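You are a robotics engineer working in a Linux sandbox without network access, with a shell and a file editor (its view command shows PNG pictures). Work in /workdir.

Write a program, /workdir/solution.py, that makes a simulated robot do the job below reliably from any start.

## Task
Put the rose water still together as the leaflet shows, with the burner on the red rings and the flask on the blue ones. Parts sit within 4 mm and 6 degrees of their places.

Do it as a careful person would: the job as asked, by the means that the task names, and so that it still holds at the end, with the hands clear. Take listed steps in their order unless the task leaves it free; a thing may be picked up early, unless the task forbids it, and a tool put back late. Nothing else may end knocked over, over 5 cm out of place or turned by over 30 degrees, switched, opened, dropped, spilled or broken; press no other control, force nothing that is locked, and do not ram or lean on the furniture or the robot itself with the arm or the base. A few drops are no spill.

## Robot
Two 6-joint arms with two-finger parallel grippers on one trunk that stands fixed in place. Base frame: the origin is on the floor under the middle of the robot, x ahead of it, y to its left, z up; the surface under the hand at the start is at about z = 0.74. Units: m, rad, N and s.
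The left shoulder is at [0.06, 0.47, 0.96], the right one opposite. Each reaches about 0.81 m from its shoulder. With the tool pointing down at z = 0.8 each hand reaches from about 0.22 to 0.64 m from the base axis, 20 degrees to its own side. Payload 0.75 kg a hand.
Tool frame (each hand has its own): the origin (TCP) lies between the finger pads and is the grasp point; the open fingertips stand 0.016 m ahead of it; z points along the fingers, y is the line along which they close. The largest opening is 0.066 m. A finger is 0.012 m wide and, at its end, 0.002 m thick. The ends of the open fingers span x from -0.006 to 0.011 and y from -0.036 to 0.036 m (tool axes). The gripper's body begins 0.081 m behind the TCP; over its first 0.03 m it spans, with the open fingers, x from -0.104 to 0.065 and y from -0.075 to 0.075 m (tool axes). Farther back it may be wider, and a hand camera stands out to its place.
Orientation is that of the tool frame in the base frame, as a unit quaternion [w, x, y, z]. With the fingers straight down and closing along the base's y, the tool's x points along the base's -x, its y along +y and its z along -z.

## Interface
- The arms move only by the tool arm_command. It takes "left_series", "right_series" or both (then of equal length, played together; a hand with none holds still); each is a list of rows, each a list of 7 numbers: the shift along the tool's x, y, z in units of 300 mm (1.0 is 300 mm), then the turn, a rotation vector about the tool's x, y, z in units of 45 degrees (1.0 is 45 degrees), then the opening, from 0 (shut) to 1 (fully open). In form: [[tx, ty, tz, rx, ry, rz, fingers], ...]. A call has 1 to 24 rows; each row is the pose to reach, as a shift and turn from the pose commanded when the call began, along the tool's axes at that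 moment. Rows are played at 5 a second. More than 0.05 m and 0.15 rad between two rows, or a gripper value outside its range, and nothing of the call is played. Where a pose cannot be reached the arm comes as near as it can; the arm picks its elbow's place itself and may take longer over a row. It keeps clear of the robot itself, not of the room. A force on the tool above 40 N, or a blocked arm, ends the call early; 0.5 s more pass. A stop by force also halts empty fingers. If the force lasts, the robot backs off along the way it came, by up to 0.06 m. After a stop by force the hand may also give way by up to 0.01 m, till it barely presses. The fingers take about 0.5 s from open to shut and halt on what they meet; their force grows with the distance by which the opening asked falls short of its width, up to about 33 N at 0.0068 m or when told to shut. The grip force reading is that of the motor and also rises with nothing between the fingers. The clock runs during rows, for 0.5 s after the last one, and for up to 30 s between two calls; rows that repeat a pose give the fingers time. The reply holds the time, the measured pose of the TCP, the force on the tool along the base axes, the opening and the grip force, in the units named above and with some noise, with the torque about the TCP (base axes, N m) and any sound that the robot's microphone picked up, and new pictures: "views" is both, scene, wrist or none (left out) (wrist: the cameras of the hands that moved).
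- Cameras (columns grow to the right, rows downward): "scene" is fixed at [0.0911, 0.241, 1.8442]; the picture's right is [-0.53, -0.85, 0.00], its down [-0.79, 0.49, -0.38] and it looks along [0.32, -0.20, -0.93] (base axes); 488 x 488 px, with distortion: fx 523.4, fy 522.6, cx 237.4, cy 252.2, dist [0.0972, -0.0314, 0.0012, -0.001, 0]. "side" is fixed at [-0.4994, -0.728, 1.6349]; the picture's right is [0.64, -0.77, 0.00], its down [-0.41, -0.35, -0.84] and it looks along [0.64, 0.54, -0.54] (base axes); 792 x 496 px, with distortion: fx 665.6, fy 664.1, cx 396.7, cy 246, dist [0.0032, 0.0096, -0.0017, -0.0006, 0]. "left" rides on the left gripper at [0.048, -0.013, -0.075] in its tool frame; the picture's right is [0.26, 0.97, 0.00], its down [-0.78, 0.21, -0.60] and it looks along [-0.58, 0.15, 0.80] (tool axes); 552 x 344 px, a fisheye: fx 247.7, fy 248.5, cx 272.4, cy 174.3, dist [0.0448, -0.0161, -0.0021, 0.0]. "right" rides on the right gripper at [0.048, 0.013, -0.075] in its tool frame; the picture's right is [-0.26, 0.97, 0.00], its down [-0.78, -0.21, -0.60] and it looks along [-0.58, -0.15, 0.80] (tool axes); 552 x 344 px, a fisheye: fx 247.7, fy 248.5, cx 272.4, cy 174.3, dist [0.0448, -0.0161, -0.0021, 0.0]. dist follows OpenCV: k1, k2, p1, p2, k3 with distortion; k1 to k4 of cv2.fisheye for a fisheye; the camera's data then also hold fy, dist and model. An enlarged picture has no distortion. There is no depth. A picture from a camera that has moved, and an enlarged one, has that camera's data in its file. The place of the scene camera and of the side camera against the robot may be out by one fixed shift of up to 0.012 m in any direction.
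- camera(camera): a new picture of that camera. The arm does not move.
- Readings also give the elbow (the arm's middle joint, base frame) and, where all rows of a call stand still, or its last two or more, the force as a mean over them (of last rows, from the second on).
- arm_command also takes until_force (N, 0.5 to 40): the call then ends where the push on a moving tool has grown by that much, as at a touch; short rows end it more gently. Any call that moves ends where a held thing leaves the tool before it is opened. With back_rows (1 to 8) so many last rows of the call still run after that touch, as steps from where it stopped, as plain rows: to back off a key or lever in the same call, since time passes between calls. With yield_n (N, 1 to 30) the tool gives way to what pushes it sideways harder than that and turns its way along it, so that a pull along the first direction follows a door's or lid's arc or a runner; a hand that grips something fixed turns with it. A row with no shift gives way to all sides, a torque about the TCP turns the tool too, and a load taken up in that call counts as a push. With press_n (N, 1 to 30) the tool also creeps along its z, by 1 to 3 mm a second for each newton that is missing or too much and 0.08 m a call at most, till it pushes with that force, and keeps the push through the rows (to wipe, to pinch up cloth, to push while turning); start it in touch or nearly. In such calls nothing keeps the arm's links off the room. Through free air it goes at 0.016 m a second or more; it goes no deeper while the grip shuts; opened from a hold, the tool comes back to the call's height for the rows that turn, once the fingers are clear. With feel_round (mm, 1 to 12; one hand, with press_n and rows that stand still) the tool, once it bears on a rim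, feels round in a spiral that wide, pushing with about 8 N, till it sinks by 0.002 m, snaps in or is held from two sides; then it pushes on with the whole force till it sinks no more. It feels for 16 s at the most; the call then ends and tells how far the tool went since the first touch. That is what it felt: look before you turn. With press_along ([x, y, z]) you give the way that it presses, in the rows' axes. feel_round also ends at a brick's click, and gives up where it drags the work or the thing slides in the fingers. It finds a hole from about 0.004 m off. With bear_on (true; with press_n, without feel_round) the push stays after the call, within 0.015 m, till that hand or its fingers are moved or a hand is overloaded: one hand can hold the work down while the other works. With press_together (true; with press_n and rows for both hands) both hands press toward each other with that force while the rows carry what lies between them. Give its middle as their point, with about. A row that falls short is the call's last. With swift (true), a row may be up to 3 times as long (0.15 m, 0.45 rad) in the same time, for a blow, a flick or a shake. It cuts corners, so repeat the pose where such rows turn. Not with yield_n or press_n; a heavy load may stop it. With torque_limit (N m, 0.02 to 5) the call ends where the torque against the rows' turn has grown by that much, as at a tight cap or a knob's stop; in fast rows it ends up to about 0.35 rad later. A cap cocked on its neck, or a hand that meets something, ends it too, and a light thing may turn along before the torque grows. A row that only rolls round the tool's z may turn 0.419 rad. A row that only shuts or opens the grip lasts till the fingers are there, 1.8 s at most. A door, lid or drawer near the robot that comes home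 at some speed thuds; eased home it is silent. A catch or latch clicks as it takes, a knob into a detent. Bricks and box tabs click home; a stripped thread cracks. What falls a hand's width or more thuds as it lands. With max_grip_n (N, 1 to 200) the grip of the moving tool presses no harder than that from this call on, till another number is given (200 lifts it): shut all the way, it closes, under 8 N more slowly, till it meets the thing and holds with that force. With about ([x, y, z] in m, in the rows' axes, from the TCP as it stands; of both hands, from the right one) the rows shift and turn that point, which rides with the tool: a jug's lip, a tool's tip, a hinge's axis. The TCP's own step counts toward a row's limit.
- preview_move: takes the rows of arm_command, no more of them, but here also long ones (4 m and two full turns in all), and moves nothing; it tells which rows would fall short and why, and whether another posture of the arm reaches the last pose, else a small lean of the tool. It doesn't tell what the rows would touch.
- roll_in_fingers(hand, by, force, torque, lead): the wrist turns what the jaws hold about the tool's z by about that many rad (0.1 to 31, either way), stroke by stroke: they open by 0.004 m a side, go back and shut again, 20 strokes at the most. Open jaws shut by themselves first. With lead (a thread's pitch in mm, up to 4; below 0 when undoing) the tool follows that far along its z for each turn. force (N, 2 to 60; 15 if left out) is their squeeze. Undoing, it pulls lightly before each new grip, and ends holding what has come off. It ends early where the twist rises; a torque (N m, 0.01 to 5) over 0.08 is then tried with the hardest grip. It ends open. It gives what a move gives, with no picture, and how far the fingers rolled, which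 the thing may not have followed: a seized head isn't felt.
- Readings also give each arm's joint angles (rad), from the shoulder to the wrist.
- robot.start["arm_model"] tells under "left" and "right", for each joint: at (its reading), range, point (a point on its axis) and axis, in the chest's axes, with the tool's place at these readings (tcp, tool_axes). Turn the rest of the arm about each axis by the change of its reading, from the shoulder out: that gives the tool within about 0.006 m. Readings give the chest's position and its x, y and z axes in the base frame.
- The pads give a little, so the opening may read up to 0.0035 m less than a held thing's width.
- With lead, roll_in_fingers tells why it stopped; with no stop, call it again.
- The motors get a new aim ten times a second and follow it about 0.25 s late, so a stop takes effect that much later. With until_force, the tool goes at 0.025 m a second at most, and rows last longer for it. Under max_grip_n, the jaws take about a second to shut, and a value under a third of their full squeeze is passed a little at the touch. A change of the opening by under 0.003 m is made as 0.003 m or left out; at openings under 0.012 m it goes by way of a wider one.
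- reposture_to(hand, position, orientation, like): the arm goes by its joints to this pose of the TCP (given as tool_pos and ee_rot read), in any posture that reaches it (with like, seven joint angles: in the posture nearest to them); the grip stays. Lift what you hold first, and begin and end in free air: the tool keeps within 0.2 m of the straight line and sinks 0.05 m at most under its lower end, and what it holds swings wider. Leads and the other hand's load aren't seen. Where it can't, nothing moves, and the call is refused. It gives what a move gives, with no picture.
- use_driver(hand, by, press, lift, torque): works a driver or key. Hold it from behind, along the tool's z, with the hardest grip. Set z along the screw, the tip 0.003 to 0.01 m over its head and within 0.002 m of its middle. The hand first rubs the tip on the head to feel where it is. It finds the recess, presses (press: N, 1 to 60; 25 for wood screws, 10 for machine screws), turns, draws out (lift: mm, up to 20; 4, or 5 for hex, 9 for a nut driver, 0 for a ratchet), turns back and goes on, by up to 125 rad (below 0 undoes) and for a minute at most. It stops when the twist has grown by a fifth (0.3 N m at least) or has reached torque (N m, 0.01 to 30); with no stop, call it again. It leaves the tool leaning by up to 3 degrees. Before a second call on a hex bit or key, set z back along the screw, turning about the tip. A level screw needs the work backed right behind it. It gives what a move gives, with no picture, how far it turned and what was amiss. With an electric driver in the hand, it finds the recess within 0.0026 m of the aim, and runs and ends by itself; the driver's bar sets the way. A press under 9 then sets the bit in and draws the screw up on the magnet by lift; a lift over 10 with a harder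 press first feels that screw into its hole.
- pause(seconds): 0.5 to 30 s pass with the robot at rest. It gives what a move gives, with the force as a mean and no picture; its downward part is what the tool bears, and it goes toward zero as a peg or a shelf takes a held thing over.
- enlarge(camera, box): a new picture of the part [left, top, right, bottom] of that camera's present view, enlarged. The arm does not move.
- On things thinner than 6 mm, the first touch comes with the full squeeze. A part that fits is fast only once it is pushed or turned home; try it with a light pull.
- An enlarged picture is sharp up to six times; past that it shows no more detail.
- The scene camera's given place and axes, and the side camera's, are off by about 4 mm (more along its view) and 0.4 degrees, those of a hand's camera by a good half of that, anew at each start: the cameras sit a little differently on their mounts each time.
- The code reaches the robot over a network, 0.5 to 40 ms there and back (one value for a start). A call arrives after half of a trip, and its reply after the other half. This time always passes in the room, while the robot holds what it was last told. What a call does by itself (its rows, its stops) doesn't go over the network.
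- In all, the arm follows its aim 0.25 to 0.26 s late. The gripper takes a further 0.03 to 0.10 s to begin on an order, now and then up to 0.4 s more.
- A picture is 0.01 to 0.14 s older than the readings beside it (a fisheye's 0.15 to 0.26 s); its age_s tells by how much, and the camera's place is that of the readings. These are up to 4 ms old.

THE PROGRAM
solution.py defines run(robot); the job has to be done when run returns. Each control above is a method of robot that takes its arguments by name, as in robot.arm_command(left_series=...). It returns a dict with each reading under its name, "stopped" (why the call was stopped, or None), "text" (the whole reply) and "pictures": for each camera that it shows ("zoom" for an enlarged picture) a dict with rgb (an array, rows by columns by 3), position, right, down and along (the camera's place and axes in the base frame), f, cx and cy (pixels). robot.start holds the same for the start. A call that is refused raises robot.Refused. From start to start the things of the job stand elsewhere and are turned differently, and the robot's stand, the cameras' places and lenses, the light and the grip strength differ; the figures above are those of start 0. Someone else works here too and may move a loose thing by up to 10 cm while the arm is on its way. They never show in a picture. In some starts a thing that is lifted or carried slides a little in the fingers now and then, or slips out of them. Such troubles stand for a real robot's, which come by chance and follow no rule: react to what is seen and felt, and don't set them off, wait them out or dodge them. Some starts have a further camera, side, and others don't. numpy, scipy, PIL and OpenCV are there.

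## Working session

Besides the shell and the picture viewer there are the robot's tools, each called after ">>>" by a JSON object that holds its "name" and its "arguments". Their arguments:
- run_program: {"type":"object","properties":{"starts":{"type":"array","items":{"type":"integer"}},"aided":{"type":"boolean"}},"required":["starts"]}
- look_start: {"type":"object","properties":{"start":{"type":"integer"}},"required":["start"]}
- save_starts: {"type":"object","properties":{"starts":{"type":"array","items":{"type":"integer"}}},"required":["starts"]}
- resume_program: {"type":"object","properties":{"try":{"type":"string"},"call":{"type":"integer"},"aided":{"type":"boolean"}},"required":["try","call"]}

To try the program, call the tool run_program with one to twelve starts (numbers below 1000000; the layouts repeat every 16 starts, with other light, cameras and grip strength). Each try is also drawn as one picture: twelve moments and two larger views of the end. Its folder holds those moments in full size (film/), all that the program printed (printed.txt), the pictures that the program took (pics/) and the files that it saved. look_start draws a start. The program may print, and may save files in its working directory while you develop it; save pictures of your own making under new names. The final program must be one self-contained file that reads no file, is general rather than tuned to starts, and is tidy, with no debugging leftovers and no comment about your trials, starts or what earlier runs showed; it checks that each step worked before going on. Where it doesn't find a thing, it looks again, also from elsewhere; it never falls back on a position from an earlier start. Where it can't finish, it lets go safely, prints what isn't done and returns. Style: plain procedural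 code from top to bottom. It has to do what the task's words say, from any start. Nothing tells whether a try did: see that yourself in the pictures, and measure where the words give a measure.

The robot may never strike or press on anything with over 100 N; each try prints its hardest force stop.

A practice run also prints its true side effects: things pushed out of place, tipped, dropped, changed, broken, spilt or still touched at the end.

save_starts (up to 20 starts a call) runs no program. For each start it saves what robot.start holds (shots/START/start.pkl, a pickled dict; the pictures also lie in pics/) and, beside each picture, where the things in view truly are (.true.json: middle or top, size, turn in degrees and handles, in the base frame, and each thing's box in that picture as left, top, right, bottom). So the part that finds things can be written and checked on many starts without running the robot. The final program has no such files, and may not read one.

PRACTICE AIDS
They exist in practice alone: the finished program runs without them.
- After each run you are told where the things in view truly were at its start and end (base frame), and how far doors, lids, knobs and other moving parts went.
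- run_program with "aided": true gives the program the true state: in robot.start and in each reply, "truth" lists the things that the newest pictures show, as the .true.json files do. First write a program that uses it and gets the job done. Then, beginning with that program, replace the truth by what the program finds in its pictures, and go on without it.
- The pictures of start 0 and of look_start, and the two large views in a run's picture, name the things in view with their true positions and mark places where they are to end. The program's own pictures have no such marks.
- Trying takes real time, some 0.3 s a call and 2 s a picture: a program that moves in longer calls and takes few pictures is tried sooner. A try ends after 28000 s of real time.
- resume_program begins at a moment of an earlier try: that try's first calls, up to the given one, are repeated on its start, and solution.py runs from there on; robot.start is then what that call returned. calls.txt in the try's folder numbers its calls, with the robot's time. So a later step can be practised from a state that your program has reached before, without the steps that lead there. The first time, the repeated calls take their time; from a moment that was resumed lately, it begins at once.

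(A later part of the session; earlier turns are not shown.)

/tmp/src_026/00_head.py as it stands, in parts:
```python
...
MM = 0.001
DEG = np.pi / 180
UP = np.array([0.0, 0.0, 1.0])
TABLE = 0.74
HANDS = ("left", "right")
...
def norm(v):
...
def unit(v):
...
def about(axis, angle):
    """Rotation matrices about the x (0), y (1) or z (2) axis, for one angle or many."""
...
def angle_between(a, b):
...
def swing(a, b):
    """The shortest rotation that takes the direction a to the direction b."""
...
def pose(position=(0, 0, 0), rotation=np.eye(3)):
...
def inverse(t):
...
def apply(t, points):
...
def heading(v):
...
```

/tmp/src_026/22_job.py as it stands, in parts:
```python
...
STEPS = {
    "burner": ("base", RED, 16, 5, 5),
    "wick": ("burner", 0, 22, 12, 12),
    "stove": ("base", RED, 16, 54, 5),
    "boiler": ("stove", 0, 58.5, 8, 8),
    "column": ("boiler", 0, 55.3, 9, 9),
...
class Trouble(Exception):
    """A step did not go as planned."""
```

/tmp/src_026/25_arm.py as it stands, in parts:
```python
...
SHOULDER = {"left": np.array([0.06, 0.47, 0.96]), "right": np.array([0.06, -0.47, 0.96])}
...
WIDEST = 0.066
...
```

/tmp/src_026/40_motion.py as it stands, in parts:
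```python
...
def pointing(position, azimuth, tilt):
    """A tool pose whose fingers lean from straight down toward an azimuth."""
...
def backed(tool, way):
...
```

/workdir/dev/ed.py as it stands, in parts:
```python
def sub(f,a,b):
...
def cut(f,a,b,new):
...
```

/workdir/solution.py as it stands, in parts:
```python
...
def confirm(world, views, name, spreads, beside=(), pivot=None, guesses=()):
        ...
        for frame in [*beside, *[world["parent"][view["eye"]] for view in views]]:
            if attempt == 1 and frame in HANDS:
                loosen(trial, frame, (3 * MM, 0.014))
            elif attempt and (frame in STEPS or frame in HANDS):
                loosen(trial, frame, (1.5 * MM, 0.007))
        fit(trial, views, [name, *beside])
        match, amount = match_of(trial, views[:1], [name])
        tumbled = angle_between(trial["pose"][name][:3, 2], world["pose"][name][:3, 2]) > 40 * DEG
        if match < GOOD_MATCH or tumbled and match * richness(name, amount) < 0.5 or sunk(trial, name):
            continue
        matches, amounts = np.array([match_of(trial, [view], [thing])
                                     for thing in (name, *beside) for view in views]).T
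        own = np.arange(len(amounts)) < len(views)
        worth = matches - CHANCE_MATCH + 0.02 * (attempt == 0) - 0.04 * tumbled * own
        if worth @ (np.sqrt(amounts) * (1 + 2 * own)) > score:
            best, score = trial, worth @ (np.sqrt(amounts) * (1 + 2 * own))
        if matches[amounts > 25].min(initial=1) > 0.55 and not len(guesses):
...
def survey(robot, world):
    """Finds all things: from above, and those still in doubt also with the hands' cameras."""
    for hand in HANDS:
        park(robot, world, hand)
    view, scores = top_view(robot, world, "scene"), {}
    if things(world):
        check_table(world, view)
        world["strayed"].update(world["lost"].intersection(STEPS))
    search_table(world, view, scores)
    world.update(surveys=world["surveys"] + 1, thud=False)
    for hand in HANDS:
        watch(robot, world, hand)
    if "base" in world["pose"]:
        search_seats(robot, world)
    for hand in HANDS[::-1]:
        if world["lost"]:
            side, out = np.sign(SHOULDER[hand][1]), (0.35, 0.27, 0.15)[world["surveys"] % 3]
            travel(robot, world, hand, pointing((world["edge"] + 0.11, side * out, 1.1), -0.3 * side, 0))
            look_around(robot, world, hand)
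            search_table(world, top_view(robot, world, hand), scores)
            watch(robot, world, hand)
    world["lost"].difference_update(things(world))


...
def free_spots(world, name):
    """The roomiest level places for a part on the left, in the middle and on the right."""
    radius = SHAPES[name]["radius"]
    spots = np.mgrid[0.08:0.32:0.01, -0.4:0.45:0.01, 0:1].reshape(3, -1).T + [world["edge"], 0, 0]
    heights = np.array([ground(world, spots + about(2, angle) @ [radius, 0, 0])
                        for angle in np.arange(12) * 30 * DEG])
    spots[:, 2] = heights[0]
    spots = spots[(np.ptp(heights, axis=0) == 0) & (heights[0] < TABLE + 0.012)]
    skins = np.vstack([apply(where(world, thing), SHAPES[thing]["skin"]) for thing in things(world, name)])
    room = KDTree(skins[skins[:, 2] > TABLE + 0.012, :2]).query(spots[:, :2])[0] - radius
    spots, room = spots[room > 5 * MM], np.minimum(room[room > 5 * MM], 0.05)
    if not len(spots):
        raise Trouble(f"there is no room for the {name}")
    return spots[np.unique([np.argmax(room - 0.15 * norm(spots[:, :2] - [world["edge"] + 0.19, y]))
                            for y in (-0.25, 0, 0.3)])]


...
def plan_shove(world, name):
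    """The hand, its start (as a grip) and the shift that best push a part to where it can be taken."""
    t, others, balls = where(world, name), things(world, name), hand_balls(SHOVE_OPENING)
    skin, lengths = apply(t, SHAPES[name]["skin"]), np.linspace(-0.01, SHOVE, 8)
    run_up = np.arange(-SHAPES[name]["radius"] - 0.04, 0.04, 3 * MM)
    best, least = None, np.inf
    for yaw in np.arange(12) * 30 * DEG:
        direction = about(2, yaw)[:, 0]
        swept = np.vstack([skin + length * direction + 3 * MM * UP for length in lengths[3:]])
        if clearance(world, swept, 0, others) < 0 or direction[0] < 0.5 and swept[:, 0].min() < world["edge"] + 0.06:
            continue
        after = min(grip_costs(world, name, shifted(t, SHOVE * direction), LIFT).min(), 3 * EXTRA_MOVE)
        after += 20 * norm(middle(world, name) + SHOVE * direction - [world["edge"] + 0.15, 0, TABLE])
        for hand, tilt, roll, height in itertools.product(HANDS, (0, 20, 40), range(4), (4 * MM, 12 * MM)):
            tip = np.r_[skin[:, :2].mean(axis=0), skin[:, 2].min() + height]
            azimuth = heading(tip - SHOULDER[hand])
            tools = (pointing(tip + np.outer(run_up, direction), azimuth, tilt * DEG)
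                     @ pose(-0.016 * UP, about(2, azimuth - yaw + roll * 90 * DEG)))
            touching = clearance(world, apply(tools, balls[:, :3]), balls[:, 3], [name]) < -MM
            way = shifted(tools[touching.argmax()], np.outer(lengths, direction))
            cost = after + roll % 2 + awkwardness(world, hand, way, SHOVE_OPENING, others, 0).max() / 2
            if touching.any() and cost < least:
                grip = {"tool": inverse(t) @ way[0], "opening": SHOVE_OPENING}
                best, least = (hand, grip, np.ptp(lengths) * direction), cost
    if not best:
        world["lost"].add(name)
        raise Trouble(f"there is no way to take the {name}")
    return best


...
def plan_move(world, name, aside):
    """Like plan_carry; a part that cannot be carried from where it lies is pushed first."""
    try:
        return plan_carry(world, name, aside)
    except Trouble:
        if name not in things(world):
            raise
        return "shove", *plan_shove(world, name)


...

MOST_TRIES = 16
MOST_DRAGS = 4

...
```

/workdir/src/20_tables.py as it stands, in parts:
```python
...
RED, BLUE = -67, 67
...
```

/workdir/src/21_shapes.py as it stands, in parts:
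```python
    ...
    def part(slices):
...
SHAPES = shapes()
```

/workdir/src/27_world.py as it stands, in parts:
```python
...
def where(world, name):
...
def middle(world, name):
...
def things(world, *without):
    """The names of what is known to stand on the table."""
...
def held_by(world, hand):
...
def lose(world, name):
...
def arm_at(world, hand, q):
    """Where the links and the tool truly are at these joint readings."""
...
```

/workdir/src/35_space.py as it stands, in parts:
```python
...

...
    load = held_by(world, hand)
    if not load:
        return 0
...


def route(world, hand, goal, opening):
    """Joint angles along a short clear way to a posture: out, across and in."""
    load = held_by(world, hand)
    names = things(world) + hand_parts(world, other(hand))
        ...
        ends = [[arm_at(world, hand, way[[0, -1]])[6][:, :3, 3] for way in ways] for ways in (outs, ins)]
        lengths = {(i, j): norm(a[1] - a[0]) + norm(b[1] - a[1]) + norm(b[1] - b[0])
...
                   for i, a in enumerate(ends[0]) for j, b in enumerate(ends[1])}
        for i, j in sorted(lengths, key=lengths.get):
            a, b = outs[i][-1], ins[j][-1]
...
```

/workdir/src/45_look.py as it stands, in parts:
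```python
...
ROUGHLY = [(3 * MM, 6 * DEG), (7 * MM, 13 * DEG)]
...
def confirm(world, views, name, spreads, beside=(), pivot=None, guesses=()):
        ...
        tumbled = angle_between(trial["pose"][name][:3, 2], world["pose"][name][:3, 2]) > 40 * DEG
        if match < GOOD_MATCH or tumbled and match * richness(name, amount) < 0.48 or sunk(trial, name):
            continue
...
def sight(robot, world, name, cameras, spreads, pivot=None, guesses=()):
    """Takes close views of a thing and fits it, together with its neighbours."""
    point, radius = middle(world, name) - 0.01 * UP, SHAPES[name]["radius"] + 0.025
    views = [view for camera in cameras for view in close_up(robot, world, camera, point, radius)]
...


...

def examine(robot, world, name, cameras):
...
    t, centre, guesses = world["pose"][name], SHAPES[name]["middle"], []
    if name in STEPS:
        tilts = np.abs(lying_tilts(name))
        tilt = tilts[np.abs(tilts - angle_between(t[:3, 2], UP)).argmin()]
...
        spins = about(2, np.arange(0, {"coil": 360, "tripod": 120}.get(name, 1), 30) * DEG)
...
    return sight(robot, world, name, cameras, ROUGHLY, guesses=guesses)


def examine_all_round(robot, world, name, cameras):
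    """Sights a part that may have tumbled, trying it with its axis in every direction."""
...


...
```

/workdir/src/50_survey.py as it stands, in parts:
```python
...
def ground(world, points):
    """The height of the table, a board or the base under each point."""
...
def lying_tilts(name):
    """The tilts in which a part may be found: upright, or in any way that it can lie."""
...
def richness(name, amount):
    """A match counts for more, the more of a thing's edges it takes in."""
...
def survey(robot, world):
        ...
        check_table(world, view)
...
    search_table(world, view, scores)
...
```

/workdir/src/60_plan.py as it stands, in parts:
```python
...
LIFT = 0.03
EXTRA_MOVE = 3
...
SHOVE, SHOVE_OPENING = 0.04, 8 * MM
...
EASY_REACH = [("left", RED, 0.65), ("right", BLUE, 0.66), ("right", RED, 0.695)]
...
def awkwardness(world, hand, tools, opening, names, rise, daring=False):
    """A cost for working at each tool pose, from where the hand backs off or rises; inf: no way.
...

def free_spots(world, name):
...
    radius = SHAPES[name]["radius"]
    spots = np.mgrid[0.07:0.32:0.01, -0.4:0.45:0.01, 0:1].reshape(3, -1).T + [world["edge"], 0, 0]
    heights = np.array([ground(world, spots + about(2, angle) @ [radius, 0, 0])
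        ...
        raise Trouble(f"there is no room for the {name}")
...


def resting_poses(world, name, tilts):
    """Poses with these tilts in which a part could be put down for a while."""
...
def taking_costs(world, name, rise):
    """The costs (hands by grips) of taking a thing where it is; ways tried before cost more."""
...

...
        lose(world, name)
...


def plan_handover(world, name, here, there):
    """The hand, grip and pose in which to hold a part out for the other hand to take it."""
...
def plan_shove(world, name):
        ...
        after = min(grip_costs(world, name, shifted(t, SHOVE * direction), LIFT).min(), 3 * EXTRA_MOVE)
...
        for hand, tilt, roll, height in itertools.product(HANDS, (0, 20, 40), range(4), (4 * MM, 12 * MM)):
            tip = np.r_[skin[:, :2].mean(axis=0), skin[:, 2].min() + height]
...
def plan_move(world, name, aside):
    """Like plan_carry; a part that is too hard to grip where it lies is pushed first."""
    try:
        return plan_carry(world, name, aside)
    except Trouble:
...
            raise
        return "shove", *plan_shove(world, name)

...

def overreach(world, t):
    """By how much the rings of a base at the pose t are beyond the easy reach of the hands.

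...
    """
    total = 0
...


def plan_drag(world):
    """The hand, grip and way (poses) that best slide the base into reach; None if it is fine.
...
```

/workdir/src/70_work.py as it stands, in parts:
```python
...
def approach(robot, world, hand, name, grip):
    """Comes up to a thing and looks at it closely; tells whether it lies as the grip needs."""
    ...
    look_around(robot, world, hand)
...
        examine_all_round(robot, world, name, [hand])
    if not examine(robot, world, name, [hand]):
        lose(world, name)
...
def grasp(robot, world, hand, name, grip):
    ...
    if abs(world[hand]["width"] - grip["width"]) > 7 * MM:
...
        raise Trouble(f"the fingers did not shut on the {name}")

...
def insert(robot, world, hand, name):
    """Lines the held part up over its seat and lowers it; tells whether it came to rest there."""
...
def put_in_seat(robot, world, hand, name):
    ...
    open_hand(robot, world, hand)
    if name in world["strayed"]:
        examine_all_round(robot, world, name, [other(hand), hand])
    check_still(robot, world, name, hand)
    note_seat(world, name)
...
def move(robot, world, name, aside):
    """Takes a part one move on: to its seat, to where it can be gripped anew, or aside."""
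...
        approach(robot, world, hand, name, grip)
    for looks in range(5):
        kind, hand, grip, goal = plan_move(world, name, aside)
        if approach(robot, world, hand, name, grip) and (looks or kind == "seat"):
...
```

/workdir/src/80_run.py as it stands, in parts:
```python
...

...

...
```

```bash
cd /workdir; grep -n "winding, 3" src/21_shapes.py; cd src && python - <<'EOF'
import sys; sys.path.insert(0,'../dev')
from ed import *
cut('45_look.py','def examine(','def examine_all_round','''def examine(robot, world, name, cameras):
    """Sights a thing whose pose is only roughly known: it may lie flatter, be turned or end for end."""
    t, centre, guesses = world["pose"][name], SHAPES[name]["middle"], []
    if name in STEPS:
        tilts = np.abs(lying_tilts(name))
        tilt = tilts[np.abs(tilts - angle_between(t[:3, 2], UP)).argmin()]
        flat = swing(t[:3, 2], about(2, heading(t[:3, 2])) @ about(1, tilt) @ UP) @ t[:3, :3]
        ways = [flat, t[:3, :3]] + [flat @ about(0, np.pi)] * int(abs(np.cos(tilt)) < 0.2)
        spins = about(2, np.arange(0, {"coil": 360, "tripod": 120}.get(name, 1), 30) * DEG)
        guesses = pose(apply(t, centre), np.vstack([way @ spins for way in ways])) @ pose(-centre)
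    return sight(robot, world, name, cameras, ROUGHLY, guesses=guesses)


''')
sub('45_look.py','match * richness(name, amount) < 0.5 or','match * richness(name, amount) < 0.48 or')
sub('70_work.py','''        raise Trouble(f"the fingers did not shut on the {name}")''','''        world["strayed"].add(name)
        raise Trouble(f"the fingers did not shut on the {name}")''')
sub('70_work.py','''    if name in world["strayed"]:
        examine_all_round(robot, world, name, [hand])
    if not examine''','''    if name in world["strayed"] and name != "base":
        examine_all_round(robot, world, name, [hand])
    if not examine''')
sub('50_survey.py','world["strayed"].update(world["lost"].intersection(STEPS))','world["strayed"] |= world["lost"]')
sub('70_work.py','''    for looks in range(5):
        kind,''','''    if name in world["strayed"] and name in things(world):
        approach(robot, world, name=name, **plan_look(world, name))
    for looks in range(5):
        kind,''')
sub('70_work.py','approach(robot, world, name=name, **plan_look(world, name))','''hand, grip = plan_look(world, name)
        approach(robot, world, hand, name, grip)''')
sub('60_plan.py','def plan_handover(','''def plan_look(world, name):
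    """The hand and its pose (as a grip) for a close look at a part."""
    point, options = middle(world, name), []
    for hand, tilt, way in itertools.product(HANDS, (0, 25, 50, 70), (0.02, 0.06, 0.11, 0.18)):
        tool = backed(pointing(point, heading(point - SHOULDER[hand]), tilt * DEG), way)
        cost = 30 * way + awkwardness(world, hand, tool[None], WIDEST, things(world), 0)[0]
        options.append((cost, hand, {"tool": inverse(where(world, name)) @ tool, "opening": WIDEST}))
    cost, hand, grip = min(options, key=lambda option: option[0])
    if np.isinf(cost):
        lose(world, name)
    return hand, grip


def plan_handover(''')
sub('60_plan.py','''    except Trouble:
        if name not in things(world):
            raise
''','''    except Trouble:
        if name not in things(world) or taking_costs(world, name, LIFT).min() < EXTRA_MOVE:
            raise
''')
sub('60_plan.py','a part that cannot be carried from where it lies is pushed first','a part that is too hard to grip where it lies is pushed first')
sub('60_plan.py','''        after += 20 * norm(middle(world, name) + SHOVE * direction - [world["edge"] + 0.15, 0, TABLE])
''','''        ends = middle(world, name) + np.outer([0, SHOVE], direction)
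        after += 20 * norm(ends[1] - [world["edge"] + 0.15, 0, TABLE]) + 200 * np.ptp(ground(world, ends))
''')
cut('60_plan.py','def free_spots(','    radius = ','''def free_spots(world, name):
    """The roomiest level places for a part: on the left, in the middle, on the right, near both arms."""
''')
cut('60_plan.py','    return spots[np.unique([np.argmax(room','def resting_poses','''    ways = [0.15 * norm(spots[:, :2] - [world["edge"] + 0.19, y]) for y in (-0.25, 0, 0.3)]
    ways.append(0.8 * np.max([norm(spots - SHOULDER[hand]) for hand in HANDS], axis=0))
    return spots[np.unique(np.argmax(room - ways, axis=1))]


''')
sub('60_plan.py','np.mgrid[0.08:0.32:0.01,','np.mgrid[0.07:0.32:0.01,')
cut('60_plan.py','def overreach(','def plan_drag','''def overreach(world, t):
    """By how much the rings of a base at the pose t are beyond the easy reach of the hands.

    The blue rings count as farther off where the tall side of the still will stand in front of them.
    """
    total = 0
    for hand, x, most in EASY_REACH:
        way = (apply(t, [x * MM, 0, 0]) - where(world, f"{hand} link 0")[:3, 3])[:2]
        behind = max(0, unit(way) @ t[:2, 0]) ** 6 * (x == BLUE)
        total += max(0, norm(way) + 0.035 * behind - most)
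    return total


''')
sub('80_run.py','MOST_TRIES = 16\nMOST_DRAGS = 4','MOST_TRIES = 26\nMOST_DRAGS = 8')
cut('35_space.py','        lengths = {(i, j)','        for i, j in sorted','''        lengths = {(i, j): norm(a[1] - a[0]) + norm(b[1] - a[1]) + norm(b[1] - b[0])
                   + 5 * overhang(world, hand, np.linspace(outs[i][-1], ins[j][-1], 5))
                   for i, a in enumerate(ends[0]) for j, b in enumerate(ends[1])}
''')
sub('35_space.py','def route(','''def overhang(world, hand, q):
    """How much too near the table's edge a hand's load would be carried in these postures."""
    load = held_by(world, hand)
    if not load:
        return 0
    places = apply(arm_at(world, hand, q)[6] @ world["pose"][load], SHAPES[load]["middle"])
    return np.maximum(0, world["edge"] + 0.07 - places[:, 0]).mean()


def route(''')
EOF
cd ..; python dev/t41.py 27 122 581 | tail -16; python dev/t41.py 27 112 700 | head -5; grep "detect.*bucket" runs/027_start112/log.txt | tail -3; cat dev/t15.py
```

```text
30:    out["coil"] = solid(turned("coil"), turned("coil foot"), tube(winding, 3.15, 0.3))
 [ 0.469  0.14   0.74 ]
 [ 0.529  0.3    0.75 ]] [  0.  90. 180.]
[0.409 0.1   0.74 ] 0 [ inf 3.39] [2.529   inf]
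[0.384 0.1   0.76 ] 90 [inf inf] [6.009   inf]
[0.421 0.078 0.76 ] 90 [inf inf] [5.895   inf]
[0.421 0.122 0.76 ] 90 [  inf 6.571] [6.306   inf]
[ 0.446 -0.138  0.77 ] 90 [inf inf] [inf inf]
[ 0.446 -0.182  0.77 ] 90 [inf inf] [inf inf]
[ 0.484 -0.16   0.77 ] 90 [  inf 5.151] [inf inf]
[0.469 0.14  0.74 ] 0 [inf inf] [2.522   inf]
[0.444 0.14  0.76 ] 90 [inf inf] [6.655   inf]
[0.481 0.118 0.76 ] 90 [inf inf] [5.763   inf]
[0.481 0.162 0.76 ] 90 [inf inf] [6.339   inf]
[0.516 0.322 0.77 ] 90 [inf inf] [5.842   inf]
[0.516 0.278 0.77 ] 90 [inf inf] [5.413   inf]
[0.554 0.3   0.77 ] 90 [inf inf] [5.734   inf]
bucket {'boiler board': array([0.458, 0.331, 0.752]), 'cooler board': array([ 0.46 , -0.268,  0.772]), 'leaflet': array([0.763, 0.099, 0.871]), 'stove': array([0.494, 0.084, 0.79 ]), 'tripod': array([ 0.503, -0.05 ,  0.802]), 'boiler': array([0.493, 0.085, 0.848]), 'pipe': array([ 0.572, -0.226,  0.8  ]), 'coil': array([ 0.424, -0.359,  0.801]), 'column': array([0.493, 0.085, 0.898]), 'flask': array([ 0.502, -0.051,  0.781]), 'funnel': array([ 0.501, -0.05 ,  0.812]), 'thermometer': array([ 0.309, -0.399,  0.752]), 'wick': array([0.495, 0.083, 0.793]), 'base': array([0.498, 0.019, 0.751]), 'burner': array([0.495, 0.083, 0.773]), 'basket': array([0.493, 0.085, 0.911]), 'dome': array([0.493, 0.085, 0.945]), 'bucket': array([ 0.259, -0.068,  0.779])} 0.25560000000000005
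here [inf inf] [0 0]
there [0.902 0.61 ] [ 432 1008] both [inf inf]
spots [[ 0.326  0.     0.74 ]
 [ 0.336 -0.07   0.74 ]
651 p343   detect scene top eye bucket 0.76 [258.9 -67.2 778.8] tilt 92
675 p359   detect scene top eye bucket 0.76 [258.9 -67.2 778.9] tilt 92
699 p375   detect scene top eye bucket 0.76 [258.8 -67.3 778.8] tilt 92
from vz import *
_r=refine; R=[]; FEAT=[]
def refine(*a): R.append(_r(*a)); return R[-1]
def centre(k,t): c=apply(t,SHAPES[k]['hull']); return (c.min(0)+c.max(0))/2
def one(f):
    V,W,T=pickle.load(open(f,'rb')); w=W['scene']; v=view_of(V['scene'],'scene top'); t0=time.time(); o=f[14:17]; S={}; C={}
    for k in [*FIXTURES,*COLOURS]:
        if k=='base': read_colours(w,v); [explain(w,v,n) for n in FIXTURES]
        R.clear(); FEAT.clear(); s,t=detect(w,v,k); set_frame(w,k,t); C[k]=(list(R),list(FEAT))
        if k in COLOURS: explain(w,v,k)
        s2=max([r[0] for r in R if norm(apply(r[1],SHAPES[k]['middle'])-middle(w,k))>.012 or r[1][:3,2]@t[:3,2]<.8]+[0]); S[k]=(s,s2)
    E={k:(centre(k,where(w,k))-T[k]['centre'])*1e3 for k in S if k in T}; m=np.median(list(E.values()),0); o+=' edge %.3f off %s'%(w['edge'],m.round())
    for k,e in E.items():
        e=e-m; t=where(w,k); tt=T[k]; tl=angle_between(t[:3,2],UP)/DEG; ye=wrap((heading(t[:3,0])-tt['yaw']*DEG)*WAYS_ROUND.get(k,1))/DEG/WAYS_ROUND.get(k,1)
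        if norm(e)>7 or abs(tl-tt['tilt'])>7 or (k in (*WAYS_ROUND,*FIXTURES) and abs(ye)>4): o+=' | %s %.2f e%s tilt %.0f/%d y%.0f'%(k,S[k][0],e.round(),tl,tt['tilt'],ye)
    pickle.dump((w,C,m),open(f[:-7]+'world.pkl','wb'))
    return o+' t%.0f'%(time.time()-t0),S
import vz; vz.refine=refine; vz.FEAT=FEAT
if __name__=='__main__':
    import multiprocessing as mp
    A=mp.Pool(2).map(one,[f for f in sorted(glob.glob('runs/*/top.pkl')) if len(sys.argv)<2 or any('start%s/'%a in f for a in sys.argv[1:])],1)
    for o,S in A: print(o)
    for k in S: x=np.array([a[1][k] for a in A]); print('%s %.2f/%.2f (2nd %.2f, gap %.2f);'%(k,x[:,0].min(),x[:,0].mean(),x[:,1].max(),(x[:,0]-x[:,1]).min()),end=' ')
```

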